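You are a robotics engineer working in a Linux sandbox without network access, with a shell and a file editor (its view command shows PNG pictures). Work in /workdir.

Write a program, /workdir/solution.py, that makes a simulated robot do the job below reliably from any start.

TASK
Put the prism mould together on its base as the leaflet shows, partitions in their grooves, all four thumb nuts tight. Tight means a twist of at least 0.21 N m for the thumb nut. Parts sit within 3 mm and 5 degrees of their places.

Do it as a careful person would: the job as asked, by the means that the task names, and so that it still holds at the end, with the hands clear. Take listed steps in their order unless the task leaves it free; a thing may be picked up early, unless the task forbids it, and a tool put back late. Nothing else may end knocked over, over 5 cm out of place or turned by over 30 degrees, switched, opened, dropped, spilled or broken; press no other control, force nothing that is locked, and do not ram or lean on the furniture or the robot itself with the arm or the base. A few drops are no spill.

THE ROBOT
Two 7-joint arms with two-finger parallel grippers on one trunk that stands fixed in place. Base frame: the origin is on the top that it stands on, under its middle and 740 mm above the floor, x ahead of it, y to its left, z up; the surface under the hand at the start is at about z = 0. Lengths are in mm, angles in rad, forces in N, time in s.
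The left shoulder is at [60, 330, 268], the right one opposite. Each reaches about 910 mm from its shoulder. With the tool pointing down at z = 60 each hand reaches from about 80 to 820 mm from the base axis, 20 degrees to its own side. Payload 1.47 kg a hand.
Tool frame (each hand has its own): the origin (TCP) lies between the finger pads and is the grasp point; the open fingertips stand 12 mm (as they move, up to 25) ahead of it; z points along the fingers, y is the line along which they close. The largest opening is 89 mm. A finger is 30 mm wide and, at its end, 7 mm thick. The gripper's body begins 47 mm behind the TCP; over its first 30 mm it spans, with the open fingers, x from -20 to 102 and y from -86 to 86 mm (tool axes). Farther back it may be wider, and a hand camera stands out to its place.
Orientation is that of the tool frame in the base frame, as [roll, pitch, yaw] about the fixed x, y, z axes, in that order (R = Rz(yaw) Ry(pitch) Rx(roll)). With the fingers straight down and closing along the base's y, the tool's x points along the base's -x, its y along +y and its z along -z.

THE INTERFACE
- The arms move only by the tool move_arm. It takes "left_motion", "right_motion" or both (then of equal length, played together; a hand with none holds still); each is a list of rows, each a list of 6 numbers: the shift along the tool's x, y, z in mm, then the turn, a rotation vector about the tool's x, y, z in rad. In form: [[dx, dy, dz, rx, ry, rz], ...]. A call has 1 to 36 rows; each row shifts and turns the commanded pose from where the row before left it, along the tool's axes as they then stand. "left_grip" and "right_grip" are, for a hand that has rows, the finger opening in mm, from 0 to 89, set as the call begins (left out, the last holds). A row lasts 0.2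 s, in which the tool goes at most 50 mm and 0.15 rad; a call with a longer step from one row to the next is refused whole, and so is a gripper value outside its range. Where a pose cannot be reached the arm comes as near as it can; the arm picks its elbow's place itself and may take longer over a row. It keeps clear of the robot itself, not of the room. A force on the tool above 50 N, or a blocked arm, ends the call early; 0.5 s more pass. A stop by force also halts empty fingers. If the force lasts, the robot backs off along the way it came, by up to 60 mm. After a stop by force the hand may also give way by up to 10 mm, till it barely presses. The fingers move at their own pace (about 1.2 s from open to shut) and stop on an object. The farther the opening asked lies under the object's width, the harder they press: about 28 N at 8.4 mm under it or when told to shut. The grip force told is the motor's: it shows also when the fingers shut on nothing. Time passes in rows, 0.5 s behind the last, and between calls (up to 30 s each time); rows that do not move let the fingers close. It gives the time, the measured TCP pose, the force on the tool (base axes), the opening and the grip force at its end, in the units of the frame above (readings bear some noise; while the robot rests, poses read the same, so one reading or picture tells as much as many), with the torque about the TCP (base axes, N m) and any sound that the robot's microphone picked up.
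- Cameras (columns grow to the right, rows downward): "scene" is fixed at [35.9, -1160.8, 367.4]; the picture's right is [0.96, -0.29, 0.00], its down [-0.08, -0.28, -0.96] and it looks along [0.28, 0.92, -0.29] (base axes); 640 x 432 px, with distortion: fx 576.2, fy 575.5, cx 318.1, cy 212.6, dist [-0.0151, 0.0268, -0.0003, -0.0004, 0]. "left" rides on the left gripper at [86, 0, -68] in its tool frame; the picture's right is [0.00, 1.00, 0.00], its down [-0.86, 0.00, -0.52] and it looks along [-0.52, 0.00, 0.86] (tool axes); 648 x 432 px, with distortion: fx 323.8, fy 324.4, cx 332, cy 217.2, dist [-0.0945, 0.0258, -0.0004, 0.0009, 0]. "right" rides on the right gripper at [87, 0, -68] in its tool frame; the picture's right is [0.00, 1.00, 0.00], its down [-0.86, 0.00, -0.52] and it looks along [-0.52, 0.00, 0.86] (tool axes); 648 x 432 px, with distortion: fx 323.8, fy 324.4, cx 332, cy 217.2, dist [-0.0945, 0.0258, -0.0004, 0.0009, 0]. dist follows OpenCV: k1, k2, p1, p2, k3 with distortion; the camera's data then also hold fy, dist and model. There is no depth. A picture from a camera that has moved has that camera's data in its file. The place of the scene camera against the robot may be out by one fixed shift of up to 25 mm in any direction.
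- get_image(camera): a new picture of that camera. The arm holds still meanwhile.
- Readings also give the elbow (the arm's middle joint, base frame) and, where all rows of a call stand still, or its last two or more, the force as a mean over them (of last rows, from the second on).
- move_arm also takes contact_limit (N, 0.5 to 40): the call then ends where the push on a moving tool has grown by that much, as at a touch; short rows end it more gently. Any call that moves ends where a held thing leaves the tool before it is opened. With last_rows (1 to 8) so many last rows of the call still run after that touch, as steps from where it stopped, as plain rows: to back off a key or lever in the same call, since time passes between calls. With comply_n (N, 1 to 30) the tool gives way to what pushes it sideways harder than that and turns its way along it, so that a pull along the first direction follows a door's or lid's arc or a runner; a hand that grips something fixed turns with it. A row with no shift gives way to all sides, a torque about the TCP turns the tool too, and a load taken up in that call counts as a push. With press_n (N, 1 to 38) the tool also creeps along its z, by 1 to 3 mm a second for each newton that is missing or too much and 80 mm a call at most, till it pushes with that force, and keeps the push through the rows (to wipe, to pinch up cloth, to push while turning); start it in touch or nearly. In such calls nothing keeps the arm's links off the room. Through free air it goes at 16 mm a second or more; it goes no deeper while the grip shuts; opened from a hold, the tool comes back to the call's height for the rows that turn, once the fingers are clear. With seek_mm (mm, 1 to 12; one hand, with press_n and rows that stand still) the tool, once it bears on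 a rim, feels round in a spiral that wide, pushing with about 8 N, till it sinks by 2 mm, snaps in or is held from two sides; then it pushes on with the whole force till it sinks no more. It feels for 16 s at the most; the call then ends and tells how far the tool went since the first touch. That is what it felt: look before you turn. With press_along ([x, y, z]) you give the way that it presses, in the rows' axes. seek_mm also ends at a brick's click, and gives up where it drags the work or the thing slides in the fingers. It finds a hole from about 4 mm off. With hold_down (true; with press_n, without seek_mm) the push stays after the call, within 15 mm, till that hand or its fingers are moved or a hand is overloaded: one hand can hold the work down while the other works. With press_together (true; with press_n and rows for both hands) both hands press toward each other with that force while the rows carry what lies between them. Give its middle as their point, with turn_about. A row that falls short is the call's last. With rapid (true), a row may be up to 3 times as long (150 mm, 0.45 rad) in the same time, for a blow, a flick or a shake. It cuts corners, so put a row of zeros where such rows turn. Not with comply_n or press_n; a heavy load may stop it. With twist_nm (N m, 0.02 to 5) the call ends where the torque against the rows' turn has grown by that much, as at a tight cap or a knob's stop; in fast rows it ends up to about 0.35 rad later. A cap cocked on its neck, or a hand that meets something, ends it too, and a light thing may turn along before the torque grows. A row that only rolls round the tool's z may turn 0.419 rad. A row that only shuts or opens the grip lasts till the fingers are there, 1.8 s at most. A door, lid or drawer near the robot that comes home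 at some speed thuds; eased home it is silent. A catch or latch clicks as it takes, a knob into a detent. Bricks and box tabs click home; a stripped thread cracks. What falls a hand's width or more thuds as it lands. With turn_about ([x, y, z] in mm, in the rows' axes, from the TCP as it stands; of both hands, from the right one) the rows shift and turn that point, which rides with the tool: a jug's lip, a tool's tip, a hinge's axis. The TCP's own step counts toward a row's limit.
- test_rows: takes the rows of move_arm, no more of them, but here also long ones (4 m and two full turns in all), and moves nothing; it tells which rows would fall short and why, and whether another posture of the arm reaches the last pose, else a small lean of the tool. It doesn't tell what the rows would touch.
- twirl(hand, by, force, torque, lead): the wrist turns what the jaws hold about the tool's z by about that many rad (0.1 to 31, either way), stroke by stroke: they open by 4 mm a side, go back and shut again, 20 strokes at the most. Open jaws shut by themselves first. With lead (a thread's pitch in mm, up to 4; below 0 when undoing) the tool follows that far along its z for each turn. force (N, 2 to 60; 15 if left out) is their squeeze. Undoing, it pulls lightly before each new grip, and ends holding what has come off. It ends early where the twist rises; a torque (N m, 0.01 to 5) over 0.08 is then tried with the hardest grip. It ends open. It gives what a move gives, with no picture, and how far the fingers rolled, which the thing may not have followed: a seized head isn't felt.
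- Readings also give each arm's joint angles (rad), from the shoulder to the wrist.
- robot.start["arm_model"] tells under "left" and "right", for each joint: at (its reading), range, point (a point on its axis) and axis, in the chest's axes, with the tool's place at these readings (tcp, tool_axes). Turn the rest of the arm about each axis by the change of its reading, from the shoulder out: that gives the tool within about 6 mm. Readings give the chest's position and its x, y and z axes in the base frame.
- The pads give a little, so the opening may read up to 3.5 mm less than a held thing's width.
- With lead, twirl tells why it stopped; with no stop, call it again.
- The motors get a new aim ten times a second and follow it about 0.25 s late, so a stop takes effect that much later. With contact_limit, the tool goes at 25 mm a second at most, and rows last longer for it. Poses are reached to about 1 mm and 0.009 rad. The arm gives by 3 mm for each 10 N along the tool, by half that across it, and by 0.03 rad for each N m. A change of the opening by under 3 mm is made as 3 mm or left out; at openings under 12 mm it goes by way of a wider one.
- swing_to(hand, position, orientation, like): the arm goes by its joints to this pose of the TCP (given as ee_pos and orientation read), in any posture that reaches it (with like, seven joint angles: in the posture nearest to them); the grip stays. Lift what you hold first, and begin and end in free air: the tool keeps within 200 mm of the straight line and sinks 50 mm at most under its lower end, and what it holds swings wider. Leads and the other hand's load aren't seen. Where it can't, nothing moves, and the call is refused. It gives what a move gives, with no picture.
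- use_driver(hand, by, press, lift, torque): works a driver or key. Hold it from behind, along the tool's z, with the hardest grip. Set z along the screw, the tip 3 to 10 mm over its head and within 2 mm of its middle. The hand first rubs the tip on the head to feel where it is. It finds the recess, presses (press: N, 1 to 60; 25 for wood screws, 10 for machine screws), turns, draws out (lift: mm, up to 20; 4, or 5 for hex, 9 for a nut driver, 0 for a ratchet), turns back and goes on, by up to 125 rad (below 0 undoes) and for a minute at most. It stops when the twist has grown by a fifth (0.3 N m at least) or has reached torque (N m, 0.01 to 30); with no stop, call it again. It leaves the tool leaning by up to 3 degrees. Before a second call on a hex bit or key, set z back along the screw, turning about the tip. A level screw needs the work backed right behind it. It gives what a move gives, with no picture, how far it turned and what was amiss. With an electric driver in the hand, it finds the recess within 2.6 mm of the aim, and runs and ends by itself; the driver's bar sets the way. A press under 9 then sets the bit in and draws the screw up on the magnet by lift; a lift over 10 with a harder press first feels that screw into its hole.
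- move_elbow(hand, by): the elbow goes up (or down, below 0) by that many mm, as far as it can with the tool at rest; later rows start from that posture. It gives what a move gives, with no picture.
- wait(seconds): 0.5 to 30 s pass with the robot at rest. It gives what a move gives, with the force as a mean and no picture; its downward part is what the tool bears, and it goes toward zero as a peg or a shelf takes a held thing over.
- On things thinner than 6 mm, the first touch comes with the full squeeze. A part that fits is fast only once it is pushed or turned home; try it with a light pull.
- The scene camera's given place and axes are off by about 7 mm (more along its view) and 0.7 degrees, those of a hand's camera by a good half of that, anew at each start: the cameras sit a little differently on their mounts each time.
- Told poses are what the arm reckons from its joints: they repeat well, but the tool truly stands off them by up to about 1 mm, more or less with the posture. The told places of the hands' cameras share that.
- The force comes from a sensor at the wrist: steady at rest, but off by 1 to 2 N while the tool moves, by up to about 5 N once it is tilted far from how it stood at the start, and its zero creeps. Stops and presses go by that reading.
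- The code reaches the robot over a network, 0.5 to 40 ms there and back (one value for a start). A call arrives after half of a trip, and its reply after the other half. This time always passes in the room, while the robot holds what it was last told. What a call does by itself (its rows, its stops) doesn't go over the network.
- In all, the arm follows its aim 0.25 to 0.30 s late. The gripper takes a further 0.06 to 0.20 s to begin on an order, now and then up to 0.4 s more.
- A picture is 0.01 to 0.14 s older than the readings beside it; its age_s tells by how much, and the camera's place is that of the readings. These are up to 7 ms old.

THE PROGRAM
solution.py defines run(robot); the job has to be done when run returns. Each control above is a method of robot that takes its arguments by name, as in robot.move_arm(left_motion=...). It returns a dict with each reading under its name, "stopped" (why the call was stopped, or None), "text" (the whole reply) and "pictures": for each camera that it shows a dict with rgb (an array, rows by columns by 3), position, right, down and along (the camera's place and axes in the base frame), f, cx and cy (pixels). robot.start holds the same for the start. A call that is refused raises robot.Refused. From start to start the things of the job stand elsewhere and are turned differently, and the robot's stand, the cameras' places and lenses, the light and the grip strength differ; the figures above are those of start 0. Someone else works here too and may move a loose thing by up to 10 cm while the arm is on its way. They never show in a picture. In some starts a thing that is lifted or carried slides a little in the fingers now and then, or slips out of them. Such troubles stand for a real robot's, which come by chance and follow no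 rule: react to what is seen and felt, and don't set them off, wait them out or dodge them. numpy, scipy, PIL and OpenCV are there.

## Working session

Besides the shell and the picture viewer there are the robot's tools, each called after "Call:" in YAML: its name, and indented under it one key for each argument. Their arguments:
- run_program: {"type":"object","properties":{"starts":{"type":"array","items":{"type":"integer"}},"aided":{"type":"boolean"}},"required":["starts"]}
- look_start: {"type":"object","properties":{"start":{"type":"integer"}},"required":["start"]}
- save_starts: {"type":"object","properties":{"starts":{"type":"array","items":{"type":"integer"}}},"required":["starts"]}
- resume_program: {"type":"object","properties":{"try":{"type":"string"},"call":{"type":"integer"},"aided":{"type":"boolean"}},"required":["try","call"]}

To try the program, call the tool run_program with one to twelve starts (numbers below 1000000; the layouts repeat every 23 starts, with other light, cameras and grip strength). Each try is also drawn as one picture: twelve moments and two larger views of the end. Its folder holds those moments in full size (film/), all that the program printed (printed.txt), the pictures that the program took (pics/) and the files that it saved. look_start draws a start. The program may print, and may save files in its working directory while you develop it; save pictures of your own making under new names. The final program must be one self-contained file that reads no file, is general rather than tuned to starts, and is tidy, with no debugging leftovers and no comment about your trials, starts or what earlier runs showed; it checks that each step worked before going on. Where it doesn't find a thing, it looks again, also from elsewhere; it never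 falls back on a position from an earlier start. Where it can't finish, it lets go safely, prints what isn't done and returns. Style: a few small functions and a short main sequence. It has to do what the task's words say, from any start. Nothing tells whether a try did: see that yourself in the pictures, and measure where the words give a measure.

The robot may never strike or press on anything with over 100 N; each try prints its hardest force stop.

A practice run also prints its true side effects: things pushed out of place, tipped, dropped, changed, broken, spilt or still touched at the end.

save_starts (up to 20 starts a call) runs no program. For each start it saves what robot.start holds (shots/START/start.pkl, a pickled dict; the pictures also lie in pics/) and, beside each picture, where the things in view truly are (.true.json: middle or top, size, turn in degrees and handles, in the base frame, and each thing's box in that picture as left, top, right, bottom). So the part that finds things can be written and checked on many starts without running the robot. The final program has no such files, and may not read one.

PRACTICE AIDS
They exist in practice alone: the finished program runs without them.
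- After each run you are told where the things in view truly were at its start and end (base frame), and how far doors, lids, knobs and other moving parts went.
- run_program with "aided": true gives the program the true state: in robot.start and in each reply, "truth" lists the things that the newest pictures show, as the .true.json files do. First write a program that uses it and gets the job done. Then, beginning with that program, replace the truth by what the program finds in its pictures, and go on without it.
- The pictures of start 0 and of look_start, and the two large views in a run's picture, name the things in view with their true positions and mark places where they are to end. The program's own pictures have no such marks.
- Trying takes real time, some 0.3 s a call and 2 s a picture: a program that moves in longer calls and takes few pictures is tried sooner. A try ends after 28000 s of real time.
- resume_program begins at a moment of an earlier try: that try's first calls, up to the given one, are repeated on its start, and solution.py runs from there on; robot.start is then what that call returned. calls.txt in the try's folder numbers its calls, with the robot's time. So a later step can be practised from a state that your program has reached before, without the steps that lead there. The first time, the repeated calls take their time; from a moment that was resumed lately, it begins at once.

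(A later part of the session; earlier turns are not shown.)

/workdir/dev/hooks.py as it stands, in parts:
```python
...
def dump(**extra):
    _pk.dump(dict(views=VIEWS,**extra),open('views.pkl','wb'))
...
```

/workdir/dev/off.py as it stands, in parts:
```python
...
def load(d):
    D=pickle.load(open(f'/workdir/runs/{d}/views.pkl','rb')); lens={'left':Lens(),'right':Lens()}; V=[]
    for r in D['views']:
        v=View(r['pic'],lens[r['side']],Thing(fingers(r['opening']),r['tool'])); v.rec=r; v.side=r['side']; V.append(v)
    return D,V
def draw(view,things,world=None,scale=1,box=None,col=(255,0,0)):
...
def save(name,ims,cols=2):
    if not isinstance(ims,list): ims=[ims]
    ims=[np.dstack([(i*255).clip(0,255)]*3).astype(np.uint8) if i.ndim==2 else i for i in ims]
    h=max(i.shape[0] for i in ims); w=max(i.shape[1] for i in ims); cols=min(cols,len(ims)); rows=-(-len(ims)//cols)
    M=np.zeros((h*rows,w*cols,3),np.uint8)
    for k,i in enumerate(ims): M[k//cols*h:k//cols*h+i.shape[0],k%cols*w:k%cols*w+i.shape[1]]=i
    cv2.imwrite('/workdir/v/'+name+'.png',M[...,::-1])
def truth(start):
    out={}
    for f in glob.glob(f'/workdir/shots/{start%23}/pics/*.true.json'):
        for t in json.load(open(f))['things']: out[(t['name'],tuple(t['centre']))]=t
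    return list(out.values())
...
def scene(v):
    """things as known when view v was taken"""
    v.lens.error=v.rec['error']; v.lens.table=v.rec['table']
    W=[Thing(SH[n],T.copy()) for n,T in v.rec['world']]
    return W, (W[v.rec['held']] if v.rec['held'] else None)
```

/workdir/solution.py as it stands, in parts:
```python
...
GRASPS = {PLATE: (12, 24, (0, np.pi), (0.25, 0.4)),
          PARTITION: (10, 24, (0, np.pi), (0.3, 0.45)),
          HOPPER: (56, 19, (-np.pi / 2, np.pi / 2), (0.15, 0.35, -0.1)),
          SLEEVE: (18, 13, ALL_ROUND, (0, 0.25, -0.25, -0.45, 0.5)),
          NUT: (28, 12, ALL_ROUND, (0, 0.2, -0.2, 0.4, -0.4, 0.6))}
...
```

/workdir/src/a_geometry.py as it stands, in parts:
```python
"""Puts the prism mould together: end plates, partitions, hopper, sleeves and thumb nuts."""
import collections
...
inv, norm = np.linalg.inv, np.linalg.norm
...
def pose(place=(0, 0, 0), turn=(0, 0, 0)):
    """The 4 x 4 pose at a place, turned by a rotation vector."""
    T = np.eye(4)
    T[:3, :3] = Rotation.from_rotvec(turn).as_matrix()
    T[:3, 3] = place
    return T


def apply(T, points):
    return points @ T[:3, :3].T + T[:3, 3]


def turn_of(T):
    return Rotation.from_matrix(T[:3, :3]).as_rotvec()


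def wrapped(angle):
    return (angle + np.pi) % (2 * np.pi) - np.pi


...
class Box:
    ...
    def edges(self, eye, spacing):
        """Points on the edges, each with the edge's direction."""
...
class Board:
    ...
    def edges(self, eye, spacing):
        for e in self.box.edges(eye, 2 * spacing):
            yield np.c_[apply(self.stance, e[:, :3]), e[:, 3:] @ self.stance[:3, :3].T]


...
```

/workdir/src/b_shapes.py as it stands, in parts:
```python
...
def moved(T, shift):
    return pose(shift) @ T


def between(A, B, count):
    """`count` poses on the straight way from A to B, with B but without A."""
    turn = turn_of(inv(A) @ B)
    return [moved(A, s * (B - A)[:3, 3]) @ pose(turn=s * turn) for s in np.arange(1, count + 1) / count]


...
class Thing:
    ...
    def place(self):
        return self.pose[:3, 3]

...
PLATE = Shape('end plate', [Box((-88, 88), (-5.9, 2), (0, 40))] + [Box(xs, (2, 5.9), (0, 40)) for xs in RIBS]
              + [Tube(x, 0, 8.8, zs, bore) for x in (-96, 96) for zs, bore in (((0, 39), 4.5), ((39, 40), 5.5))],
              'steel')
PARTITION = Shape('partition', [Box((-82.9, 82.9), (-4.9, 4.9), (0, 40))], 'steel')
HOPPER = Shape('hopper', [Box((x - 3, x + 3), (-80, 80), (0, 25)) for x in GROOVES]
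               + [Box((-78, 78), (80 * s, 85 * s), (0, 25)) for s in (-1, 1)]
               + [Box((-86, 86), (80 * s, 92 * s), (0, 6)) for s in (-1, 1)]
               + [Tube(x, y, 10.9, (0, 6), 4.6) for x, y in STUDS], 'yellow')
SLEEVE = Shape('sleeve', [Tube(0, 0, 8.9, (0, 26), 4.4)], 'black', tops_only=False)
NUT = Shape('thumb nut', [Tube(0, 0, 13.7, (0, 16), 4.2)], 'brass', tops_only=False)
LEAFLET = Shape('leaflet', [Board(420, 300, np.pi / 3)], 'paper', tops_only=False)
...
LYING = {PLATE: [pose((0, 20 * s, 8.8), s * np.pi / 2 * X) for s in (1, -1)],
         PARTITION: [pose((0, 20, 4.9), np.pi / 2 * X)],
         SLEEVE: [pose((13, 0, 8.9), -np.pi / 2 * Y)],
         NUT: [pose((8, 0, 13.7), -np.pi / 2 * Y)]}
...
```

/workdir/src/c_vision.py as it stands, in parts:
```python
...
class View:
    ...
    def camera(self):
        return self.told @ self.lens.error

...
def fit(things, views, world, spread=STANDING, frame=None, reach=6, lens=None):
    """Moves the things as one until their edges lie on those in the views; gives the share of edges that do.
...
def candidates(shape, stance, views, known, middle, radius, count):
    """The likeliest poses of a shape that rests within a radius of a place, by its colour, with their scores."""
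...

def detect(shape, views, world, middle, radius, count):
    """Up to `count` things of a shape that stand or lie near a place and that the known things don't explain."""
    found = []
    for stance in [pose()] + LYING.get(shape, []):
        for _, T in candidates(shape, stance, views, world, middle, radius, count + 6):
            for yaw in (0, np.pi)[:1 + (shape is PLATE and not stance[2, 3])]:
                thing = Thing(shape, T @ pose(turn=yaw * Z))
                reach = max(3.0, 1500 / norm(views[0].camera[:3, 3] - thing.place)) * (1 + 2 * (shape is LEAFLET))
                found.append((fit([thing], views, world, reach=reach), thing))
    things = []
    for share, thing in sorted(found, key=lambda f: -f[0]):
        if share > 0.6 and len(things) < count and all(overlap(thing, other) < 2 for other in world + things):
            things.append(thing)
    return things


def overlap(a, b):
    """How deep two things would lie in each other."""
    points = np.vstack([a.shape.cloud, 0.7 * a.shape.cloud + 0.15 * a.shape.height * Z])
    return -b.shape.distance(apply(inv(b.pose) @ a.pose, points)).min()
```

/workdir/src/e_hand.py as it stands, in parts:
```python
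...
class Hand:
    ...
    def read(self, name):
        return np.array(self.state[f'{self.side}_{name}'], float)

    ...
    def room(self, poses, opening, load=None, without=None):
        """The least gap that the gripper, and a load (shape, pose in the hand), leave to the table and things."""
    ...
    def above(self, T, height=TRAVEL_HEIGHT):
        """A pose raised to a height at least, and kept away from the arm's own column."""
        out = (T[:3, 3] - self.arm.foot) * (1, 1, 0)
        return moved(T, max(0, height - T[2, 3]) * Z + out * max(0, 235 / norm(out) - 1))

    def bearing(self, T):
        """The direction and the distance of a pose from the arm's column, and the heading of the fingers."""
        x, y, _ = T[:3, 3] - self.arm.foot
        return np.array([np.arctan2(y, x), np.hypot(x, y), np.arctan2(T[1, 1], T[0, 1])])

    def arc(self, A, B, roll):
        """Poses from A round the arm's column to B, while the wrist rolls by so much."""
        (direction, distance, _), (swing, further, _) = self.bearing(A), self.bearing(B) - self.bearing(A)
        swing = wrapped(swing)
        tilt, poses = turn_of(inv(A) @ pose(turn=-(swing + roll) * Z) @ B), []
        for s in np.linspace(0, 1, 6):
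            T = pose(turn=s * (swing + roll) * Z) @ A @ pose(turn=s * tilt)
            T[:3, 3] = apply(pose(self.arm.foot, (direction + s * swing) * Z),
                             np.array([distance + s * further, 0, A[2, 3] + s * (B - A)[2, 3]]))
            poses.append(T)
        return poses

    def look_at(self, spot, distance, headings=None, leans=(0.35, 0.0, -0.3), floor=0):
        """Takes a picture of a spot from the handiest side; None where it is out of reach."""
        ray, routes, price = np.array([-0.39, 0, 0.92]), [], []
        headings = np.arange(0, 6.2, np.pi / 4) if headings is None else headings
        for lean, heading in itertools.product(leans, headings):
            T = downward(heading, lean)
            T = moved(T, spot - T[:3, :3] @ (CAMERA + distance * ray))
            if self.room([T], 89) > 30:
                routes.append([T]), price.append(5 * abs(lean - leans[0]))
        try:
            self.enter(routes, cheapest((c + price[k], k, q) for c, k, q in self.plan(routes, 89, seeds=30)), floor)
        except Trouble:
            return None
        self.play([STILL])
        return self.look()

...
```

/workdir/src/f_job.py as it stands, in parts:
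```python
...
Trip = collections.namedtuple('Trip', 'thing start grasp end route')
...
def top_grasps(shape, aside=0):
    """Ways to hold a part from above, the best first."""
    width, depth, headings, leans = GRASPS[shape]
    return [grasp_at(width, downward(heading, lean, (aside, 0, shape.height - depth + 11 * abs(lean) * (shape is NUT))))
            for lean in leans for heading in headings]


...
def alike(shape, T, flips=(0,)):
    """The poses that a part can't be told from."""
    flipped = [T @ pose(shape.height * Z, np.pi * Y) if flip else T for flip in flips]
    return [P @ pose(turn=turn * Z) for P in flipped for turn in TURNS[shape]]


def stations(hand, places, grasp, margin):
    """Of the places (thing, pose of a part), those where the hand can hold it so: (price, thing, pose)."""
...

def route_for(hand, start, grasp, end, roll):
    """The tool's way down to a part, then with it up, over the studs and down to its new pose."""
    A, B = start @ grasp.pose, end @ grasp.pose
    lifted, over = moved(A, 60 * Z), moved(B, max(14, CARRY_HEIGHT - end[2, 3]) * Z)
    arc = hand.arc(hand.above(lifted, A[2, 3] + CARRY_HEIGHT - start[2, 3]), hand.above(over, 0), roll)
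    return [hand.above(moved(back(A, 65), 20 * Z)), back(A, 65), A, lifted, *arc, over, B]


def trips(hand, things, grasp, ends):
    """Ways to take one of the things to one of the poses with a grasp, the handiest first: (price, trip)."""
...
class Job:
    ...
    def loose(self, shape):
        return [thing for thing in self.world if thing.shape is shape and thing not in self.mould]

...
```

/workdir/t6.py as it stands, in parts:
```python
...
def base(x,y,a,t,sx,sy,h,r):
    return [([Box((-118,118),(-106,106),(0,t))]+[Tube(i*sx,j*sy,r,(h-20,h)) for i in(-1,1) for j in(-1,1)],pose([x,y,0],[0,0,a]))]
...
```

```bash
    starts = stations(hand, [(t, P) for t in things for P in alike(shape, t.pose, (0, 1))], grasp, 14)
    ends = stations(hand, [(things[0], P) for T in ends for P in alike(shape, T)], grasp, 8) if starts else []
    for (price, thing, start), (more, _, end) in itertools.product(starts, ends):
        swing, _, turn = hand.bearing(end @ grasp.pose) - hand.bearing(start @ grasp.pose)
        for roll in wrapped(turn - swing) + np.array([0, -2 * np.pi, 2 * np.pi]):
            if abs(roll) < 4.5:
                found.append((price + more + abs(roll) + norm((end - start)[:3, 3]) / 40, thing, start, end, roll))
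    for price, thing, start, end, roll in cheapest(found)[:200]:
        route = route_for(hand, start, grasp, end, roll)
        if (hand.room(route[:2], grasp.width + 14, without=thing) > 8
                and hand.room(route[3:-1], grasp.width, (shape, inv(grasp.pose)), without=thing) > 6):
            yield price, Trip(thing, start, grasp, end, route)


def set_out(hand, things, grasps, ends):
    """Chooses a trip that the arm can make in one posture, and brings the open hand over its thing."""
    best = []
    for rank, grasp in enumerate(grasps):
        queue = trips(hand, things, grasp, ends)
        while batch := list(itertools.islice(queue, 16)):
            options = hand.plan([t.route for _, t in batch], grasp.width + 14, (things[0].shape, inv(grasp.pose)))
            best += [(cost + batch[k][0] + rank, batch[k][1], q) for cost, k, q in options]
            if options:
                break
        if len({id(trip.grasp) for _, trip, _ in best}) > 2:
            break
    if not best:
        raise Trouble(f'no {things[0].shape.name} can be reached')
    hand.grip(grasps[0].width + 14)
    best = cheapest(best)
    trip = best[hand.enter([t.route for _, t, _ in best], [(c, k, q) for k, (c, _, q) in enumerate(best)])][1]
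    note('trip', trip.thing.shape.name, trip.start[:3, 3].round(), trip.end[:3, 3].round(), 'lean', -trip.grasp.pose[2, 0], 'cost', best[0][0])
    trip.thing.pose = trip.start
    hand.move(trip.route[1])
    return trip


def see_held(hand, view):
    """Finds how the part sits in the fingers; gives the share of its edges that agree."""
    share = fit([hand.held], [view], [hand.held], (1, 0.2, 0.3, 3e-4, 0.002, 0.001), hand.tool, reach=6)
    note('held', share, hand.tool, hand.held.pose @ inv(hand.hold), (inv(hand.tool) @ hand.held.pose)[1, 3], hand.opening)
    hand.hold = inv(hand.tool) @ hand.held.pose
    return share


def pick(hand, things, grasps, ends):
    """Picks up one of the things and carries it to just over one of the poses."""
    trip = set_out(hand, things, grasps, ends)
    thing = trip.thing
    share = fit([thing], [hand.look()], hand.world, reach=8)
    note('hover', share, trip.start, thing.pose)
    if share < 0.55:
        raise Trouble(f'the {thing.shape.name} is not where it was')
    if thing.shape in (SLEEVE, NUT) and thing.upright:
        thing.pose = moved(trip.start, thing.place - trip.start[:3, 3])
    hand.clasp(thing, trip.grasp)
    hand.way_to_rest = trip.route[:1:-1]
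    if see_held(hand, hand.look()) < 0.3:
        hand.let_go(14)
        raise Trouble(f'the {thing.shape.name} sits badly in the fingers')
    hand.move(*trip.route[3:-1])
    return trip


def hand_over(giver, taker, thing, spots):
    """Stands a flat part up: one hand holds it up at a slant, the other takes it by its faces and sets it down."""
    toward, shape = np.sign(taker.arm.foot[1]), thing.shape
    meetings = [pose((x, y, 150), -toward * np.pi / 4 * X) @ pose(turn=yaw * Z)
                for x in (300, 380) for y in (-60, 0, 60) for yaw in (0, np.pi)]
    giver.move(pick(giver, [thing], fallen_grasps(shape), meetings).route[-1])
    giver.world.append(Thing(gripper(shape.height), giver.tool))
    try:
        aside = 22 * -np.sign(inv(giver.hold)[0, 3])
        trip = set_out(taker, [thing], top_grasps(shape, aside), spots)
    finally:
        giver.world.pop()
    taker.clasp(thing, trip.grasp)
    taker.way_to_rest = trip.route[3:]
    giver.let_go(14)
    giver.move(back(giver.tool, 70))
    giver.park()
    taker.set_down()
    taker.park()


# ---------------------------------------------------------------- the job

class Job:
    def __init__(self, robot):
        state, self.world = dict(robot.start), []
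        self.hands = [Hand(robot, side, state, self.world) for side in ('left', 'right')]
        self.world += [Thing(COLUMN, pose(hand.arm.foot)) for hand in self.hands] + [Thing(COLUMN, pose())]
        self.hand, self.base, self.mould, self.homes = None, None, [], []

    @property
    def helper(self):
        return next(hand for hand in self.hands if hand is not self.hand)

    def loose(self, shape):
        return [thing for thing in self.world if thing.shape is shape and thing not in self.mould]

    def missing(self, shape):
        return sum(s is shape for s, _ in SEATS) - sum(thing.shape is shape for thing in self.world)

    def use(self, hand):
        """Makes this hand the working one, with the other out of its way."""
        if hand is not self.hand:
            self.hand = hand
            self.helper.park()
            hand.move(hand.above(hand.tool, 340), grip=89)
        return hand

    def find_base(self):
        """Looks over the table from high up, first between the hands, until the base is seen."""
        first = sum(hand.tool[:3, 3] for hand in self.hands) / 2 * (1, 1, 0)
        spots = [np.array([x, y, 0.0]) for x in (300, 600) for y in (-600, -300, 0, 300, 600)]
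        for spot in [first] + sorted(spots, key=lambda s: norm(s - first)):
            hand = self.use(min(self.hands, key=lambda h: norm(h.arm.foot - spot)))
            view = hand.look_at(spot, 470, floor=300)
            if view is None:
                continue
            hand.lens.learn_table([view])
            for score, T in candidates(BASE, pose(), [view], self.world, spot, 400, 2):
                base = Thing(BASE, T)
                if score > 0.5 and fit([base], [view], self.world, (8, 8, 4, 3e-4, 3e-4, 0.05), reach=8) > 0.5:
                    self.base, base.pose = base, pose(base.place * (1, 1, 0), turn_of(base.pose) * Z)
                    self.world.append(base), self.mould.append(base)
                    return
        raise Trouble('the base was not found')

    def survey(self, spots=((0, 90), (0, -90), (-280, -110), (-280, 110), (280, 110), (280, -110)), distance=440):
        """Pictures of the table around the base."""
        views = [self.hand.look_at(apply(self.base.pose, np.array([x, y, 0])), distance,
                                   floor=300 * (self.hand.tool[2, 3] > 310)) for x, y in spots]
        return [view for view in views if view]

    def calibrate(self, views, height_spread):
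        self.hand.lens.learn_table(views)
        for reach in (10, 4):
            fit([self.base], views, self.world, (8, 8, height_spread, 3e-4, 3e-4, 0.05), reach=reach, lens=self.hand.lens)

    def find_leaflet(self, views):
        if not self.loose(LEAFLET):
            self.world += detect(LEAFLET, views, self.world, self.base.place, 450, 1)

    def take_stock(self, views):
        """Checks the loose parts against the pictures and looks for the missing ones, if need be from elsewhere."""
        for thing in [t for shape in GRASPS for t in self.loose(shape)]:
            if fit([thing], views, self.world, reach=4) < 0.6 or thing.place[2] > 60:
                self.world.remove(thing)
        for spots in ((), ((-430, -170), (-430, 0), (-430, 200), (-130, 230), (130, 230), (430, 200), (430, 0), (430, -170))):
            if any(self.missing(shape) for shape in GRASPS):
                views = views + self.survey(spots, 480)
            for shape in (HOPPER, PLATE, PARTITION, SLEEVE, NUT):
                if self.missing(shape):
                    self.world += detect(shape, views, self.world, self.base.place, 660, self.missing(shape))
            note('stock', [(t.shape.name[:3] + '_' * (not t.upright), *t.place[:2].round().astype(int).tolist()) for t in self.world[4:] if t not in self.mould])

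    def get_bearings(self):
        self.find_base()
        hand = self.use(min(self.hands, key=lambda h: norm(h.arm.foot - self.base.place)))
        views = self.survey()
        self.calibrate(views, 0.01)
        self.find_leaflet(views)
        first = np.arctan2(hand.tool[1, 0], hand.tool[0, 0]) + np.pi
        close = [hand.look_at(self.base.place, 330, first + turn + np.array([0, -0.3, 0.3]), leans)
                 for turn, leans in ((0, (0.6, 0.3)), (1.57, (0.1, 0.4)), (3.14, (0.5, 0.2)), (4.71, (0.1, 0.4)))]
        self.calibrate(views + [view for view in close if view], 2)
        self.world[:] = [thing for thing in self.world if thing.shape is not LEAFLET]
        self.find_leaflet(views)
        self.take_stock(views)
        self.homes = [thing.pose for shape in GRASPS for thing in self.loose(shape) if thing.upright]

    def see_mould(self, view):
        before = self.base.pose  # dev
        share = fit(self.mould, [view], self.world, (1.5, 1.5, 0.5, 3e-4, 3e-4, 0.004), reach=4)
        note('mould', share, before, self.base.pose)
        for plate in self.mould[1:3] if len(self.mould) < 7 else []:
            fit([plate], [view], self.world, (0.4, 0.2, 0.1, 1e-4, 1e-4, 0.002), reach=2.5)

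    def target(self, shape, seat):
        """Where a part has to go: by the base, or for a partition by the grooves as they stand."""
        T = self.base.pose @ seat
        if shape is PARTITION:
            ends = [min((apply(inv(T) @ plate.pose, np.array([x, 3, 0])) for x in GROOVES), key=lambda p: abs(p[1]))
                    for plate in self.mould[1:3]]
            T = T @ pose((ends[0] + ends[1]) / 2 * (1, 1, 0), (ends[0] - ends[1])[1] / (ends[0] - ends[1])[0] * Z)
        return T

    def insert(self, T, depth):
        """Lowers the held part by a depth to the tool's pose T, and eases it in where it catches."""
        hand = self.hand
        hand.settle(moved(T, (depth + 3) * Z))
        note('aimed', hand.tool, moved(T, (depth + 3) * Z), hand.read('wrist_force'), hand.read('moment'))
        weight = hand.bears()
        for level in (2.5, 5.5):
            for radius in (1.5, 2.2, 3, 0):
                touched = hand.lower(T[2, 3] + depth - level, 10)
                note('level', level, touched, hand.tool, moved(T, (depth - level) * Z), weight - hand.bears(), hand.read('wrist_force'), hand.read('moment'))
                if weight - hand.bears() < 1.2 and not touched or not radius:
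                    break
                hand.wiggle(radius)
        for _ in range(3):
            hand.lower(T[2, 3] - 3, 8)
            note('felt', (hand.tool - T)[:3, 3], hand.read('wrist_force'), hand.read('moment'))
            if (hand.tool - T)[2, 3] < 2.5:
                return
            hand.wiggle(1)
        raise Trouble(f"the {hand.held.shape.name} doesn't go into its place")

    def put(self, trip, seat):
        """Puts the part that is carried over its seat into it."""
        hand, thing = self.hand, trip.thing
        turn = pose(turn=turn_of(inv(self.base.pose @ seat) @ trip.end)[2] * Z)
        depth = (FLOOR + PLATE.height if thing.shape is PARTITION else STUD_TOP) - seat[2, 3]
        hand.move(moved(trip.route[-1], (depth + 14) * Z))
        view = hand.look()
        see_held(hand, view), self.see_mould(view)
        self.insert(self.target(thing.shape, seat) @ turn @ inv(hand.hold), depth)
        hand.let_go(8)
        thing.pose = self.target(thing.shape, seat) @ turn
        hand.move(moved(hand.tool, 35 * Z))
        hand.move(moved(hand.tool, 35 * Z), grip=89)
        view = hand.look()
        self.see_mould(view)
        before = thing.pose  # dev
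        share = fit([thing], [view], self.world, (1, 1, 0.3, 0.002, 0.002, 0.005), reach=4)
        note('placed', share, before, thing.pose)
        self.mould.append(thing)
        hand.move(hand.above(hand.tool))

    def stand_up(self, thing):
        """Stands a fallen part on a spot of the table where some part stood at first."""
        spots = [T for T in self.homes
                 if all(overlap(Thing(thing.shape, T), other) < -18 for other in self.world if other is not thing)]
        if thing.shape in (SLEEVE, NUT):
            self.hand.way_to_rest = pick(self.hand, [thing], fallen_grasps(thing.shape), spots).route[-2:]
            self.hand.set_down()
        else:
            hand_over(self.hand, self.helper, thing, spots)

    def clear_hands(self):
        """Sets down what the hands hold, and draws them back."""
        for hand in sorted(self.hands, key=lambda h: h.held is not None):
            if hand.held:
                hand.move(moved(hand.tool, max(2, CARRY_HEIGHT - hand.held.place[2]) * Z))
                hand.set_down()
            elif hand.tool[2, 3] < TRAVEL_HEIGHT:
                hand.let_go(10)
                hand.move(back(hand.tool, 45), moved(back(hand.tool, 45), 20 * Z))
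            hand.move(hand.above(hand.tool), grip=89)
            if hand is not self.hand:
                hand.park()

    def mount(self, shape, seat):
        for _ in range(6):
            try:
                fallen = [thing for thing in self.loose(shape) if not thing.upright]
                if fallen:
                    self.stand_up(fallen[0])
                elif self.loose(shape):
                    trip = pick(self.hand, self.loose(shape), top_grasps(shape), [self.base.pose @ seat])
                    return self.put(trip, seat)
                else:
                    raise Trouble(f'no {shape.name} is seen')
            except Trouble as trouble:
                note('TROUBLE', trouble, self.hand.tool[:3, 3].round(), self.hand.state['clock'], self.hand.look() and '')
                print(trouble)
            self.clear_hands()
            self.take_stock(self.survey())
        raise Trouble(f'the {shape.name} could not be put in its place')

    def tighten(self, nut):
        hand, (width, depth, *_) = self.hand, GRASPS[NUT]
        grips = [grasp_at(width, downward(heading, 0, nut.place + (NUT.height - depth) * Z)).pose for heading in ALL_ROUND]
        routes = [[hand.above(back(T, 80)), back(T, 60), T] + [T @ pose(turn=a * Z) for a in (0.9, 1.8, 2.6)] for T in grips]
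        hand.grip(width + 14)
        route = routes[hand.enter(routes, hand.plan(routes, width + 14))]
        hand.move(route[1])
        before = nut.pose
        view = hand.look()
        self.see_mould(view)
        share = fit([nut], [view], self.world, (1, 1, 0.3, 0.002, 0.002, 0.005), reach=4)
        note('nut', share, before, nut.pose, hand.read('joint angles'))
        T = moved(route[2], nut.place - before[:3, 3])
        hand.reach_round(nut, T)
        for _ in range(6):
            reply = hand.call('twirl', hand=hand.side, by=25, force=15, torque=TWIST, lead=PITCH)
            note('twirl', reply['stopped'], reply['fingers rolled'], reply['strokes'], (hand.tool - T)[:3, 3], hand.read('joint angles'), hand.read('wrist_force'), _tm.time() % 1000)
            if reply['stopped']:
                break
            hand.move(moved(hand.tool, (T - hand.tool)[:3, 3] * (1, 1, 0)))
        hand.move(moved(hand.tool, 60 * Z))
        nut.pose = moved(nut.pose, -THREAD * Z)
        before = nut.pose
        share = fit([nut], [hand.look()], self.world, (0.4, 0.4, 2, 0.002, 0.002, 0.005), reach=4)
        note('tight', share, before, nut.pose)
        hand.move(hand.above(hand.tool))
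E
python3 - <<'E'
p='/workdir/dev/hooks.py'; s=open(p).read()
s=s.replace("side=job.hand.side,lens","homes=job.homes,side=job.hand.side,lens").replace("    job.hand=[h for h","    job.homes=S['homes']; job.hand=[h for h")
s=s.replace("world=[(t.shape.name,t.pose.copy()) for t in self.world]","world=[(t.shape.name,t.pose.copy()) for t in self.world if t.shape.name!='gripper']")
open(p,'w').write(s)
E
cat > t3.py <<'E'
exec(open('dev/fake.py').read())
import sys
def fit(*a,**k): return 1.0
Hand.look=lambda s:None
def note(*a):
    if a[0] in('trip','TROUBLE'): print('   ',*[('%.2f'%x if isinstance(x,float) else x) for x in a],flush=True)
for s in sys.argv[1:]:
    job,robot=fake(f'023_start{s}','0'); h=job.hand
    if not job.loose(LEAFLET): job.world.append(Thing(LEAFLET,pose((482,-349,0),-np.pi/2*Z)))
    job.helper.park(); h.move(h.above(h.tool,340)); t0=time.time(); out=[]
    try:
      for shape,seat in SEATS:
        robot.width=lambda side:GRASPS[shape][0]; t=time.time()
        trip=pick(h,job.loose(shape),top_grasps(shape),[job.base.pose@seat]); q=h.read('joint angles'); job.put(trip,seat)
        out.append('%s%.2f%s/%.0fs'%(shape.name[0],-trip.grasp.pose[2,0],'F' if q[5]<0 else '',time.time()-t))
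    except Trouble as e: print('FAIL',shape.name,e)
    print(s,' '.join(out),'%.0f'%(time.time()-t0),flush=True)
E
sed -i "s/if a\[0\] in('trip','TROUBLE')/if a[0] in('TROUBLE',)/" t3.py
(OMP_NUM_THREADS=1 timeout 550 python3 t3.py 1 2 4 6 > o1.txt 2>&1 &) ; OMP_NUM_THREADS=1 timeout 550 python3 t3.py 7 9 14 17 > o2.txt 2>&1; sleep 20; cat o1.txt o2.txt
```

```text
FAIL sleeve no sleeve can be reached
1 e-0.39/1s e-0.25/0s p-0.30/1s p-0.43/1s p-0.30/1s p-0.30/0s h0.10/1s s0.00F/2s s-0.25F/2s s0.00/2s 10
FAIL sleeve no sleeve can be reached
2 e-0.25F/1s e-0.25F/0s p-0.30F/1s p-0.30F/1s p-0.30F/1s p-0.30F/0s h-0.15F/1s s0.25F/2s s0.25F/1s s0.00/2s 10
FAIL sleeve no sleeve can be reached
4 e-0.25F/1s e-0.25F/0s p-0.30F/1s p-0.30F/1s p-0.30F/1s p-0.30/0s h-0.15/1s s0.25/2s s-0.25/2s s0.00/2s 9
FAIL sleeve no sleeve can be reached
6 e-0.25F/1s e-0.25/1s p-0.30/1s p-0.30/1s p-0.30/1s p-0.30/0s h0.10/1s s0.00F/2s s0.25F/2s s0.00/2s 11
7 e-0.39/1s e-0.25F/0s p-0.30F/1s p-0.30F/1s p-0.30F/1s p-0.30F/0s h-0.15F/1s s0.00F/1s s0.25F/2s s0.00/2s s0.00/2s t0.00F/2s t0.00F/2s t0.00F/2s t0.00F/2s 18
Traceback (most recent call last):
  File "/workdir/t3.py", line 14, in <module>
    trip=pick(h,job.loose(shape),top_grasps(shape),[job.base.pose@seat]); q=h.read('joint angles'); job.put(trip,seat)
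  File "<string>", line 934, in pick
  File "<string>", line 906, in set_out
  File "<string>", line 886, in trips
IndexError: list index out of range
```

```bash
cd /workdir && grep -m1 stock runs/023_start9/log.txt; cat > t4.py <<'E'
src=open('t3.py').read()
exec(src.replace("    except Trouble as e: print('FAIL',shape.name,e)","""    except Trouble as e:
        th=job.loose(shape); print('FAIL',shape.name,[t.place.round() for t in th],job.loose(LEAFLET)[0].place,(job.base.pose@seat)[:3,3])
        for g in top_grasps(shape):
            st=stations(h,[(t,P) for t in th for P in alike(shape,t.pose,(0,1))],g,14); en=stations(h,[(th[0],P) for P in alike(shape,job.base.pose@seat)],g,8)
            print('lean %.2f'%-g.pose[2,0],len(st),len(en),len(list(trips(h,th,g,[job.base.pose@seat]))),[round(h.room([P@g.pose],g.width+14,without=th[0])) for P in alike(shape,th[0].pose)])
            if st and en:
                r=route_for(h,st[0][2],g,en[0][2],0); print('   ',[round(h.room([T],g.width+14,None,th[0])) for T in r])
"""))
E
python3 t4.py 2 4
```

```text
[v10 c38] stock [('lea', 473, -299), ('hop', 316, -569), ('end', 204, -17), ('end', 253, -16), ('par', 324, -173), ('par', 376, 38), ('par', 365, -101), ('par', 388, -31), ('sle', 440, -506), ('sle', 462, -558), ('sle', 481, -603), ('thu', 83, -597), ('thu', 166, -642), ('thu', 134, -566), ('thu', 131, -510)]
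FAIL sleeve [array([ 738., -623.,   -2.])] [ 471.7  -263.98   -0.32] [ 395.75 -223.78   59.11]
lean 0.00 0 4 0 [60, 60, 60, 60, 60, 60, 60, 60, 60, 60, 60, 60]
lean -0.25 4 3 0 [56, 56, 56, 56, 56, 56, 56, 56, 56, 56, 56, 56]
    [60, 60, 56, 60, 60, -3, -40, -18, 28, 31, 31, 4]
lean 0.25 4 3 0 [56, 56, 56, 56, 56, 56, 56, 56, 56, 56, 56, 56]
    [60, 60, 56, 60, 60, -15, -41, -18, 22, 31, 31, 8]
lean 0.43 4 3 0 [39, 39, 39, 39, 39, 39, 39, 39, 39, 39, 39, 39]
    [60, 60, 39, 60, 60, -21, -39, -17, 15, 29, 29, 9]
lean -0.48 4 3 0 [35, 35, 35, 35, 35, 35, 35, 35, 35, 35, 35, 35]
    [58, 45, 35, 60, 60, -15, -38, -19, 25, 28, 28, 5]
2 e-0.25F/1s e-0.25F/0s p-0.30F/1s p-0.30F/1s p-0.30F/1s p-0.30F/0s h-0.15F/1s s0.25F/2s s0.25F/1s s0.00/2s 12
FAIL sleeve [array([ 533., -592.,   -1.])] [ 473.78 -342.89    6.39] [ 396.26 -273.87   60.45]
lean 0.00 0 4 0 [-18, -12, -5, -1, -16, -18, -18, -12, -15, -23, -16, -18]
lean -0.25 0 3 0 [-18, -34, -29, -34, -25, -18, -11, -4, -16, -15, 3, -10]
lean 0.25 2 3 0 [-11, 1, 18, 22, 13, -10, -18, -34, -29, -34, -25, -18]
    [60, 32, 18, 18, 30, -4, -13, -17, 5, 30, 30, 8]
lean 0.43 4 3 0 [-5, 7, 26, 35, 33, 15, -9, -27, -42, -40, -22, -13]
    [60, 30, 7, 15, 23, 1, -6, -20, -8, 28, 28, 9]
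lean -0.48 1 3 0 [-2, -22, -40, -40, -22, -13, -5, -2, -9, -7, 5, 12]
    [50, 31, 5, 22, 20, -26, -7, 5, 37, 27, 27, 5]
4 e-0.25F/1s e-0.25F/0s p-0.30F/1s p-0.30F/1s p-0.30F/1s p-0.30/0s h-0.15/1s s0.25/2s s-0.25/2s s0.00/2s 11
```

```bash
cd /workdir && grep -m1 stock runs/023_start2/log.txt | cut -c200-; python3 - <<'E'
exec(open('dev/off.py').read())
ims=[]
for s in (2,9):
    D,V=load(f'023_start{s}'); W,_=scene(V[11])
    for k in (3,4,2):
        ims.append(draw(V[k],[t for t in W if t.shape in (SLEEVE,LEAFLET)],W,.72))
save('a',ims,3)
E
```

```text
 505, -676), ('sle', 521, -519), ('sle', 738, -623), ('thu', 184, -629), ('thu', 151, -709), ('thu', 165, -450), ('thu', 119, -548)]
```

View /workdir/v/a.png

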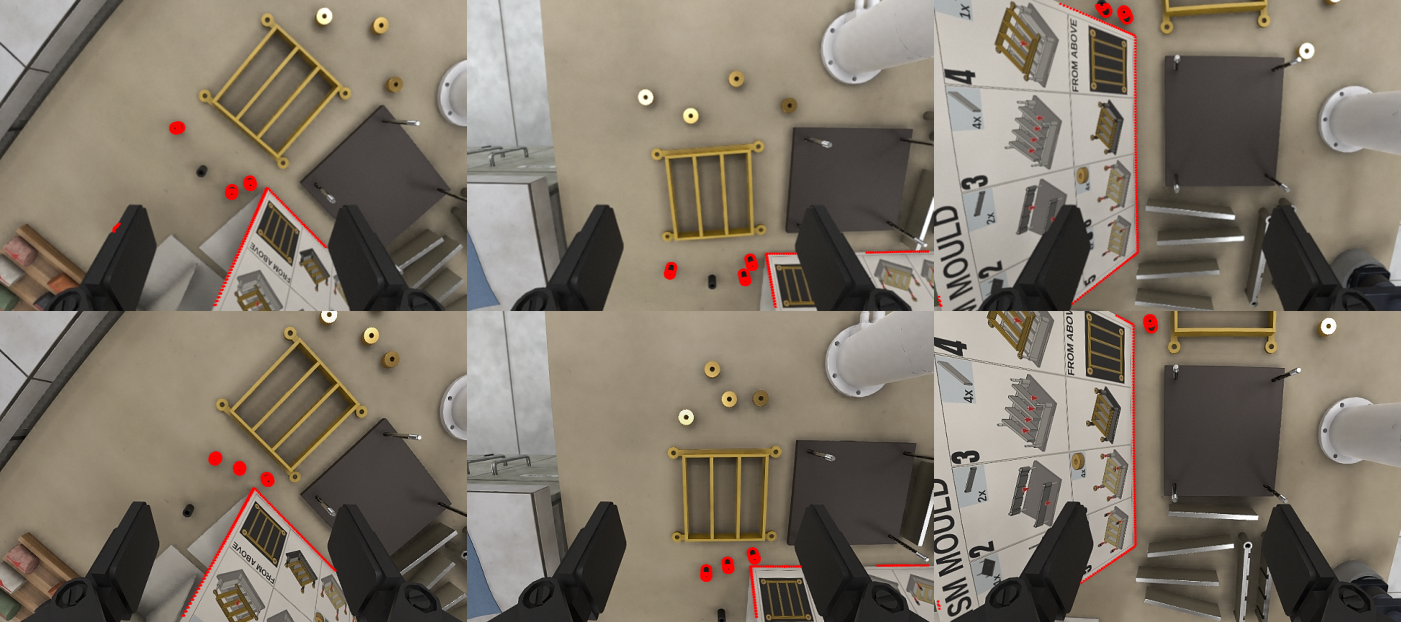

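```bash
cd /workdir && cat > t5.py <<'E'
exec(open('dev/off.py').read())
import sys
names={'spacer sleeve':SLEEVE,'thumb nut':NUT,'mould partition':PARTITION,'grooved end plate':PLATE,'filling hopper':HOPPER}
for s in sys.argv[1:]:
    D,V=load(f'023_start{s}'); W0,_=scene(V[11]); views=V[1:7]; W=[t for t in W0 if t.shape not in GRASPS]
    if len(W)<5: W+=detect(LEAFLET,views,W,W[3].place,450,1)
    tr=truth(int(s)); line=''
    for shape,n in ((HOPPER,1),(PLATE,2),(PARTITION,4),(SLEEVE,4),(NUT,4)):
        tp=[np.array(t['centre'][:2]) for t in tr if names.get(t['name']) is shape] if shape is not PLATE else [t.place[:2] for t in W0 if t.shape is PLATE]
        good,bad,lie=[],[],[]; t0=time.time(); keep=[]
        for stance in [pose()]+LYING.get(shape,[]):
            for sc,T in candidates(shape,stance,views,W,W[3].place,660,n+6):
                best=[]
                for yaw in (0, np.pi)[:1 + (shape is PLATE and not stance[2, 3])]:
                    t=Thing(shape,T@pose(turn=yaw*Z)); sh=fit([t],views,W,reach=max(3,1500/norm(views[0].camera[:3,3]-t.place))); best.append((sh,t))
                sh,t=max(best,key=lambda b:b[0]); cnt=sum(len(v.edges(t,W)) for v in views)
                d=min(norm(t.place[:2]-p) for p in tp)
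                (good if d<4 and t.upright else lie if d<25 and not t.upright else bad).append((round(float(sh),2),round(float(sc),2),cnt))
                if d<4 and t.upright and all(overlap(t,o)<2 for o in keep): keep.append(t)
        W+=keep
        print(s,shape.name[:3],'%.0fs'%(time.time()-t0),'T',sorted(good)[:2],len(keep),'| lie',sorted(lie)[-1:],'F',sorted(bad)[-2:],flush=True)
E
(OMP_NUM_THREADS=1 python3 t5.py 1 2 4 6 > o1.txt 2>&1 &) ; OMP_NUM_THREADS=1 python3 t5.py 7 9 14 17 > o2.txt 2>&1; sleep 8; cat o1.txt o2.txt | sort -k2,2 -k1,1n
```

```text
1 end 11s T [(0.9, 0.59, 1027), (0.92, 0.62, 959)] 2 | lie [] F [(0.38, 0.39, 1164), (0.4, 0.44, 776)]
2 end 11s T [(0.85, 0.53, 867), (0.89, 0.58, 1027)] 2 | lie [] F [(0.48, 0.46, 1130), (0.49, 0.42, 1037)]
4 end 11s T [(0.93, 0.57, 1115), (0.95, 0.64, 1052)] 2 | lie [] F [(0.41, 0.45, 1254), (0.41, 0.49, 1378)]
6 end 11s T [(0.89, 0.55, 1019), (0.93, 0.63, 963)] 2 | lie [] F [(0.4, 0.46, 1215), (0.44, 0.46, 980)]
7 end 11s T [(0.9, 0.56, 1025), (0.93, 0.59, 1089)] 2 | lie [] F [(0.4, 0.4, 1393), (0.41, 0.38, 1257)]
9 end 11s T [(0.97, 0.52, 592), (0.97, 0.61, 995)] 2 | lie [] F [(0.47, 0.42, 869), (0.56, 0.41, 1090)]
14 end 11s T [(0.87, 0.51, 794), (0.89, 0.58, 1125)] 2 | lie [] F [(0.49, 0.4, 1048), (0.51, 0.41, 1109)]
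17 end 12s T [(0.91, 0.55, 1110), (0.91, 0.59, 970)] 2 | lie [] F [(0.41, 0.43, 1172), (0.42, 0.47, 1339)]
1 hop 3s T [(0.99, 0.5, 3080)] 1 | lie [] F []
2 hop 3s T [(0.99, 0.53, 2555)] 1 | lie [] F []
4 hop 3s T [(0.98, 0.5, 3302)] 1 | lie [] F []
6 hop 3s T [(0.97, 0.48, 3248)] 1 | lie [] F []
7 hop 3s T [(0.99, 0.5, 2978)] 1 | lie [] F []
9 hop 3s T [(1.0, 0.53, 2999)] 1 | lie [] F []
14 hop 4s T [(0.99, 0.52, 2838)] 1 | lie [] F []
17 hop 4s T [(0.98, 0.48, 3240)] 1 | lie [] F []
1 par 5s T [(0.94, 0.56, 418), (0.97, 0.48, 549)] 4 | lie [] F [(0.5, 0.41, 131), (0.63, 0.28, 216)]
2 par 5s T [(0.95, 0.54, 537), (0.98, 0.62, 671)] 4 | lie [] F [(0.49, 0.41, 132), (0.5, 0.35, 140)]
4 par 5s T [(0.95, 0.6, 346), (0.96, 0.55, 467)] 4 | lie [] F [(0.5, 0.42, 130), (0.68, 0.36, 61)]
6 par 5s T [(0.96, 0.62, 393), (0.98, 0.61, 513)] 4 | lie [] F [(0.49, 0.37, 140), (0.49, 0.41, 132)]
7 par 5s T [(0.93, 0.44, 491), (0.97, 0.5, 685)] 4 | lie [] F [(0.5, 0.37, 130), (0.71, 0.36, 49)]
9 par 5s T [(0.98, 0.5, 498), (0.99, 0.53, 552)] 4 | lie [] F [(0.53, 0.42, 132), (0.54, 0.46, 56)]
14 par 5s T [(0.92, 0.52, 424), (0.94, 0.62, 616)] 4 | lie [] F [(0.51, 0.41, 131), (0.55, 0.38, 117)]
17 par 5s T [(0.98, 0.52, 435), (0.98, 0.56, 319)] 4 | lie [] F [(0.51, 0.41, 130), (0.53, 0.36, 140)]
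1 sle 3s T [(0.9, 0.77, 328), (0.93, 0.66, 240)] 4 | lie [(0.45, 0.73, 340)] F [(0.56, 0.56, 41), (0.56, 0.63, 85)]
2 sle 2s T [(0.87, 0.79, 310), (0.88, 0.82, 171)] 4 | lie [(0.47, 0.79, 170)] F [(0.64, 0.66, 20), (0.67, 0.63, 17)]
4 sle 2s T [(0.93, 0.76, 278), (0.94, 0.81, 339)] 4 | lie [(0.46, 0.83, 340)] F [(0.58, 0.61, 22), (0.65, 0.66, 85)]
6 sle 2s T [(0.92, 0.79, 312), (0.93, 0.73, 343)] 4 | lie [(0.45, 0.87, 309)] F [(0.61, 0.57, 23), (0.63, 0.73, 85)]
7 sle 2s T [(0.91, 0.72, 285), (0.91, 0.74, 341)] 4 | lie [(0.46, 0.75, 339)] F [(0.74, 0.56, 14), (1.0, 0.66, 18)]
9 sle 3s T [(0.92, 0.8, 172), (0.93, 0.76, 223)] 3 | lie [(0.59, 0.95, 153)] F [(0.42, 0.86, 152), (0.52, 0.52, 16)]
14 sle 2s T [(0.8, 0.7, 239), (0.83, 0.62, 310)] 4 | lie [(0.43, 0.89, 170)] F [(0.42, 0.65, 85), (0.76, 0.57, 11)]
17 sle 2s T [(0.87, 0.74, 241), (0.91, 0.72, 310)] 4 | lie [(0.5, 0.87, 242)] F [(0.43, 0.79, 50), (0.46, 0.53, 23)]
1 thu 2s T [(0.8, 0.74, 279), (0.86, 0.75, 313)] 4 | lie [(0.53, 0.63, 165)] F [(0.4, 0.42, 207), (0.42, 0.33, 211)]
2 thu 2s T [(0.8, 0.72, 220), (0.83, 0.72, 409)] 4 | lie [(0.5, 0.63, 204)] F [(0.36, 0.38, 102), (0.39, 0.47, 63)]
4 thu 2s T [(0.84, 0.74, 207), (0.88, 0.74, 196)] 4 | lie [(0.53, 0.65, 204)] F [(0.27, 0.27, 206), (0.27, 0.35, 193)]
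6 thu 2s T [(0.84, 0.73, 313), (0.84, 0.74, 230)] 4 | lie [(0.48, 0.61, 306)] F [(0.31, 0.27, 128), (0.48, 0.39, 40)]
7 thu 2s T [(0.85, 0.75, 209), (0.85, 0.75, 311)] 4 | lie [(0.56, 0.65, 204)] F [(0.28, 0.37, 64), (0.3, 0.35, 193)]
9 thu 2s T [(0.84, 0.67, 426), (0.86, 0.76, 208)] 4 | lie [(0.57, 0.65, 205)] F [(0.3, 0.38, 204), (0.35, 0.28, 204)]
14 thu 2s T [(0.81, 0.75, 141), (0.83, 0.69, 223)] 4 | lie [(0.45, 0.63, 212)] F [(0.29, 0.35, 205), (0.31, 0.35, 103)]
17 thu 2s T [(0.85, 0.72, 308), (0.86, 0.67, 311)] 4 | lie [(0.5, 0.69, 102)] F [(0.33, 0.33, 73), (0.37, 0.33, 205)]
```

```bash
cd /workdir && cat > dev/ed.py <<'E'
def sub(p,*pairs):
    p='/workdir/'+p; s=open(p).read()
    for a,b in pairs:
        assert s.count(a)==1,(p,a,s.count(a))
        s=s.replace(a,b)
    open(p,'w').write(s)
def cut(p,a,b,new):
    p='/workdir/'+p; s=open(p).read(); i=s.index(a); j=s.index(b,i) if b else len(s)
    open(p,'w').write(s[:i]+new+s[j:])
E
python3 - <<'E'
exec(open('/workdir/dev/ed.py').read())
cut('src/c_vision.py','def detect(','def overlap(','''def confirm(thing, views, world):
    """Fits a thing to views from afar, and tells whether they show it: the more over 0.6, the surer."""
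    reach = max(3.0, 1500 / norm(views[0].camera[:3, 3] - thing.place)) * (1 + 2 * (thing.shape is LEAFLET))
    share = fit([thing], views, world, reach=reach)
    count = sum(len(view.edges(thing, world)) for view in views)
    return share * count / (count + 25)


def detect(shape, views, world, middle, radius, count):
    """Up to `count` things of a shape that stand or lie near a place and that the known things don't explain."""
    found = []
    for stance in [pose()] + LYING.get(shape, []):
        for _, T in candidates(shape, stance, views, world, middle, radius, count + 6):
            guesses = [T]
            if shape in (SLEEVE, NUT):
                guesses += [moved(T, 4.5 * way) for way in (X, Y, -X, -Y)]
            elif shape is PLATE and not stance[2, 3]:
                guesses += [T @ pose(turn=np.pi * Z)]
            found += [(confirm(thing, views, world), thing) for thing in (Thing(shape, guess) for guess in guesses)]
    things = []
    for sureness, thing in sorted(found, key=lambda f: -f[0]):
        if sureness > 0.6 and len(things) < count and all(overlap(thing, other) < 2 for other in world + things):
            things.append(thing)
    return things


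''')
sub('src/f_job.py',("if fit([thing], views, self.world, reach=4) < 0.6 or thing.place[2] > 60:","if confirm(thing, views, self.world) < 0.6:"),
("def route_for(hand, start, grasp, end, roll):","def route_for(hand, start, grasp, end, roll, lag):"),
("hand.above(over, 0), roll)","hand.above(over, 0), roll, lag)"),
("""        route = route_for(hand, start, grasp, end, roll)
        if (hand.room(route[:2], grasp.width + 14, without=thing) > 8
                and hand.room(route[3:-1], grasp.width, (shape, inv(grasp.pose)), without=thing) > 6):
            yield price, Trip(thing, start, grasp, end, route)
""","""        for lag in (0, 2):
            route = route_for(hand, start, grasp, end, roll, lag)
            carry = [T for a, b in zip(route[3:-2], route[4:-1]) for T in between(a, b, 2)]
            room = min(hand.room(route[:2], grasp.width + 14, without=thing),
                       hand.room(route[3:4] + carry, grasp.width, (shape, inv(grasp.pose)), without=thing))
            if room > 6:
                yield price + lag + 20 / room, Trip(thing, start, grasp, end, route)
                break
"""))
cut('src/e_hand.py','    def arc(','    def look_at(','''    def arc(self, A, B, roll, lag):
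        """Six poses from A round the column to B while the wrist rolls; the first `lag` steps only go in or out."""
        (direction, distance, _), (swing, further, _) = self.bearing(A), self.bearing(B) - self.bearing(A)
        swing = wrapped(swing)
        tilt, poses = turn_of(inv(A) @ pose(turn=-(swing + roll) * Z) @ B), []
        for k in range(6):
            s, out = max(0, (k - lag) / (5 - lag)), min(1, k / (lag or 5))
            T = pose(turn=s * (swing + roll) * Z) @ A @ pose(turn=s * tilt)
            T[:3, 3] = apply(pose(self.arm.foot, (direction + s * swing) * Z),
                             np.array([distance + out * further, 0, A[2, 3] + s * (B - A)[2, 3]]))
            poses.append(T)
        return poses

''')
E
cat > t6.py <<'E'
exec(open('dev/off.py').read())
import sys
for s in sys.argv[1:]:
    D,V=load(f'023_start{s}'); W0,_=scene(V[11]); views=V[1:7]; W=W0[:4]; t0=time.time()
    W+=detect(LEAFLET,views,W,W[3].place,450,1)
    for shape,n in ((HOPPER,1),(PLATE,2),(PARTITION,4),(SLEEVE,4),(NUT,4)): W+=detect(shape,views,W,W[3].place,660,n+1)
    print(s,len(W)-5,[t.shape.name for t in W if not t.upright],'%.0f'%(time.time()-t0),flush=True)
    S=pickle.load(open(f'runs/023_start{s}/snap_0.pkl','rb')); S['world']=[(t.shape.name,t.pose) for t in W]; pickle.dump(S,open(f'runs/023_start{s}/snap_0.pkl','wb'))
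E
export OMP_NUM_THREADS=1; ( (python3 t6.py 1 2 4 6; python3 t3.py 1 2 4 6) > o1.txt 2>&1 &) ; (python3 t6.py 7 9 14 17;python3 t3.py 7 9 14 17) > o2.txt 2>&1; sleep 15; cat o1.txt o2.txt
```

```text
1 16 [] 31
2 16 [] 29
4 16 [] 27
6 17 ['partition'] 25
1 e-0.39/1s e-0.25/0s p-0.30/1s p-0.43/1s p-0.30/1s p-0.30/0s h0.10/1s s0.00F/2s s0.00/2s s0.00/2s s0.00/3s t0.00F/2s t0.00F/2s t0.00F/2s t0.00F/2s 24
2 e-0.25F/1s e-0.25F/0s p-0.30F/1s p-0.30F/1s p-0.30F/1s p-0.30F/0s h-0.15F/1s s0.25F/3s s0.25F/2s s0.25F/2s s0.00/2s t-0.20/2s t-0.20/2s t0.00/2s t0.00F/2s 22
4 e-0.25F/1s e-0.25F/0s p-0.30F/1s p-0.30F/1s p-0.30/1s p-0.30/0s h-0.15/1s s-0.25/2s s0.00/2s s0.00/2s s0.00/2s t0.20/2s t-0.20/2s t0.00/2s t-0.20/2s 23
6 e-0.25F/1s e-0.25/1s p-0.30/1s p-0.30/1s p-0.30/1s p-0.30/0s h0.10/1s s0.00F/3s s0.25F/3s s0.00/3s s0.00/3s t0.00F/2s t0.00F/2s t0.00F/3s t0.00F/2s 26
7 16 [] 31
9 16 [] 29
14 16 [] 27
17 16 [] 25
7 e-0.39/1s e-0.25F/1s p-0.30F/1s p-0.30F/1s p-0.30F/1s p-0.30F/0s h-0.15F/1s s0.00F/2s s0.00F/2s s0.00F/2s s0.00F/2s t0.00F/2s t0.00F/2s t0.00F/2s t0.00F/2s 20
9 e-0.25F/1s e-0.25/0s p-0.30F/1s p-0.30F/1s p-0.30F/1s p-0.30F/0s h-0.15F/1s s0.00F/3s s0.00F/2s s0.00F/3s s0.00F/3s t0.00F/2s t0.00F/2s t0.00F/2s t0.00F/2s 24
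14 e-0.25F/1s e-0.25/0s p-0.30/1s p-0.30/1s p-0.30/1s p-0.30/0s h-0.15/1s s0.00/2s s0.00F/2s s0.00F/2s s0.00F/2s t0.00F/2s t0.00F/2s t0.00F/2s t0.39F/2s 21
17 e-0.25F/1s e-0.25/1s p-0.30F/1s p-0.30F/1s p-0.30F/1s p-0.30/0s h-0.15/1s s0.00F/3s s-0.25F/3s s0.00F/3s s0.00/3s t0.00F/2s t0.00F/2s t0.00F/2s t0.39F/1s 25
```

```bash
cd /workdir && python3 - <<'E'
exec(open('dev/off.py').read())
for s in (1,2,6,9):
    S=pickle.load(open(f'runs/023_start{s}/snap_0.pkl','rb'))
    print(s,[(n[:3],*T[:3,3].round().astype(int).tolist()) for n,T in S['world'][4:]])
E
```

```text
1 [('lea', 482, -349, -1), ('hop', 324, -664, -1), ('end', 205, -109, -1), ('end', 116, -117, -1), ('par', 375, -183, -1), ('par', 371, -85, -1), ('par', 380, -140, -1), ('par', 360, -14, -1), ('sle', 506, -681, -1), ('sle', 506, -681, -1), ('sle', 506, -681, -1), ('sle', 506, -681, -1), ('sle', 481, -606, -1), ('thu', 136, -503, -1), ('thu', 175, -664, -1), ('thu', 79, -516, -1), ('thu', 70, -624, -1)]
2 [('lea', 471, -264, -2), ('hop', 335, -591, -2), ('end', 225, -47, -2), ('end', 175, -67, -2), ('par', 348, -101, -2), ('par', 369, -159, -2), ('par', 398, 56, -2), ('par', 392, -25, -2), ('sle', 484, -506, -2), ('sle', 484, -506, -2), ('sle', 484, -506, -2), ('sle', 484, -507, -2), ('sle', 521, -519, -2), ('thu', 184, -629, -2), ('thu', 165, -450, -2), ('thu', 119, -548, -2), ('thu', 151, -709, -2)]
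6 [('lea', 475, -364, 0), ('hop', 329, -638, -1), ('end', 228, -95, -1), ('end', 170, -80, -1), ('par', 373, -145, -1), ('par', 362, -204, -1), ('par', 345, -87, -1), ('par', 407, -27, -1), ('par', 781, -169, 4), ('sle', 472, -639, -1), ('sle', 472, -639, -1), ('sle', 472, -639, -1), ('sle', 472, -639, -1), ('sle', 472, -639, -1), ('thu', 165, -484, -1), ('thu', 76, -528, -1), ('thu', 59, -684, -1), ('thu', 67, -618, -1)]
9 [('lea', 474, -299, -1), ('hop', 316, -569, -1), ('end', 253, -16, -1), ('end', 204, -17, -1), ('par', 324, -173, -1), ('par', 365, -101, -1), ('par', 376, 38, -1), ('par', 388, -31, -1), ('sle', 440, -506, -2), ('sle', 440, -506, -2), ('sle', 440, -506, -2), ('sle', 440, -506, -2), ('sle', 462, -558, -1), ('thu', 131, -510, -1), ('thu', 166, -642, -2), ('thu', 134, -566, -2), ('thu', 83, -597, -2)]
```

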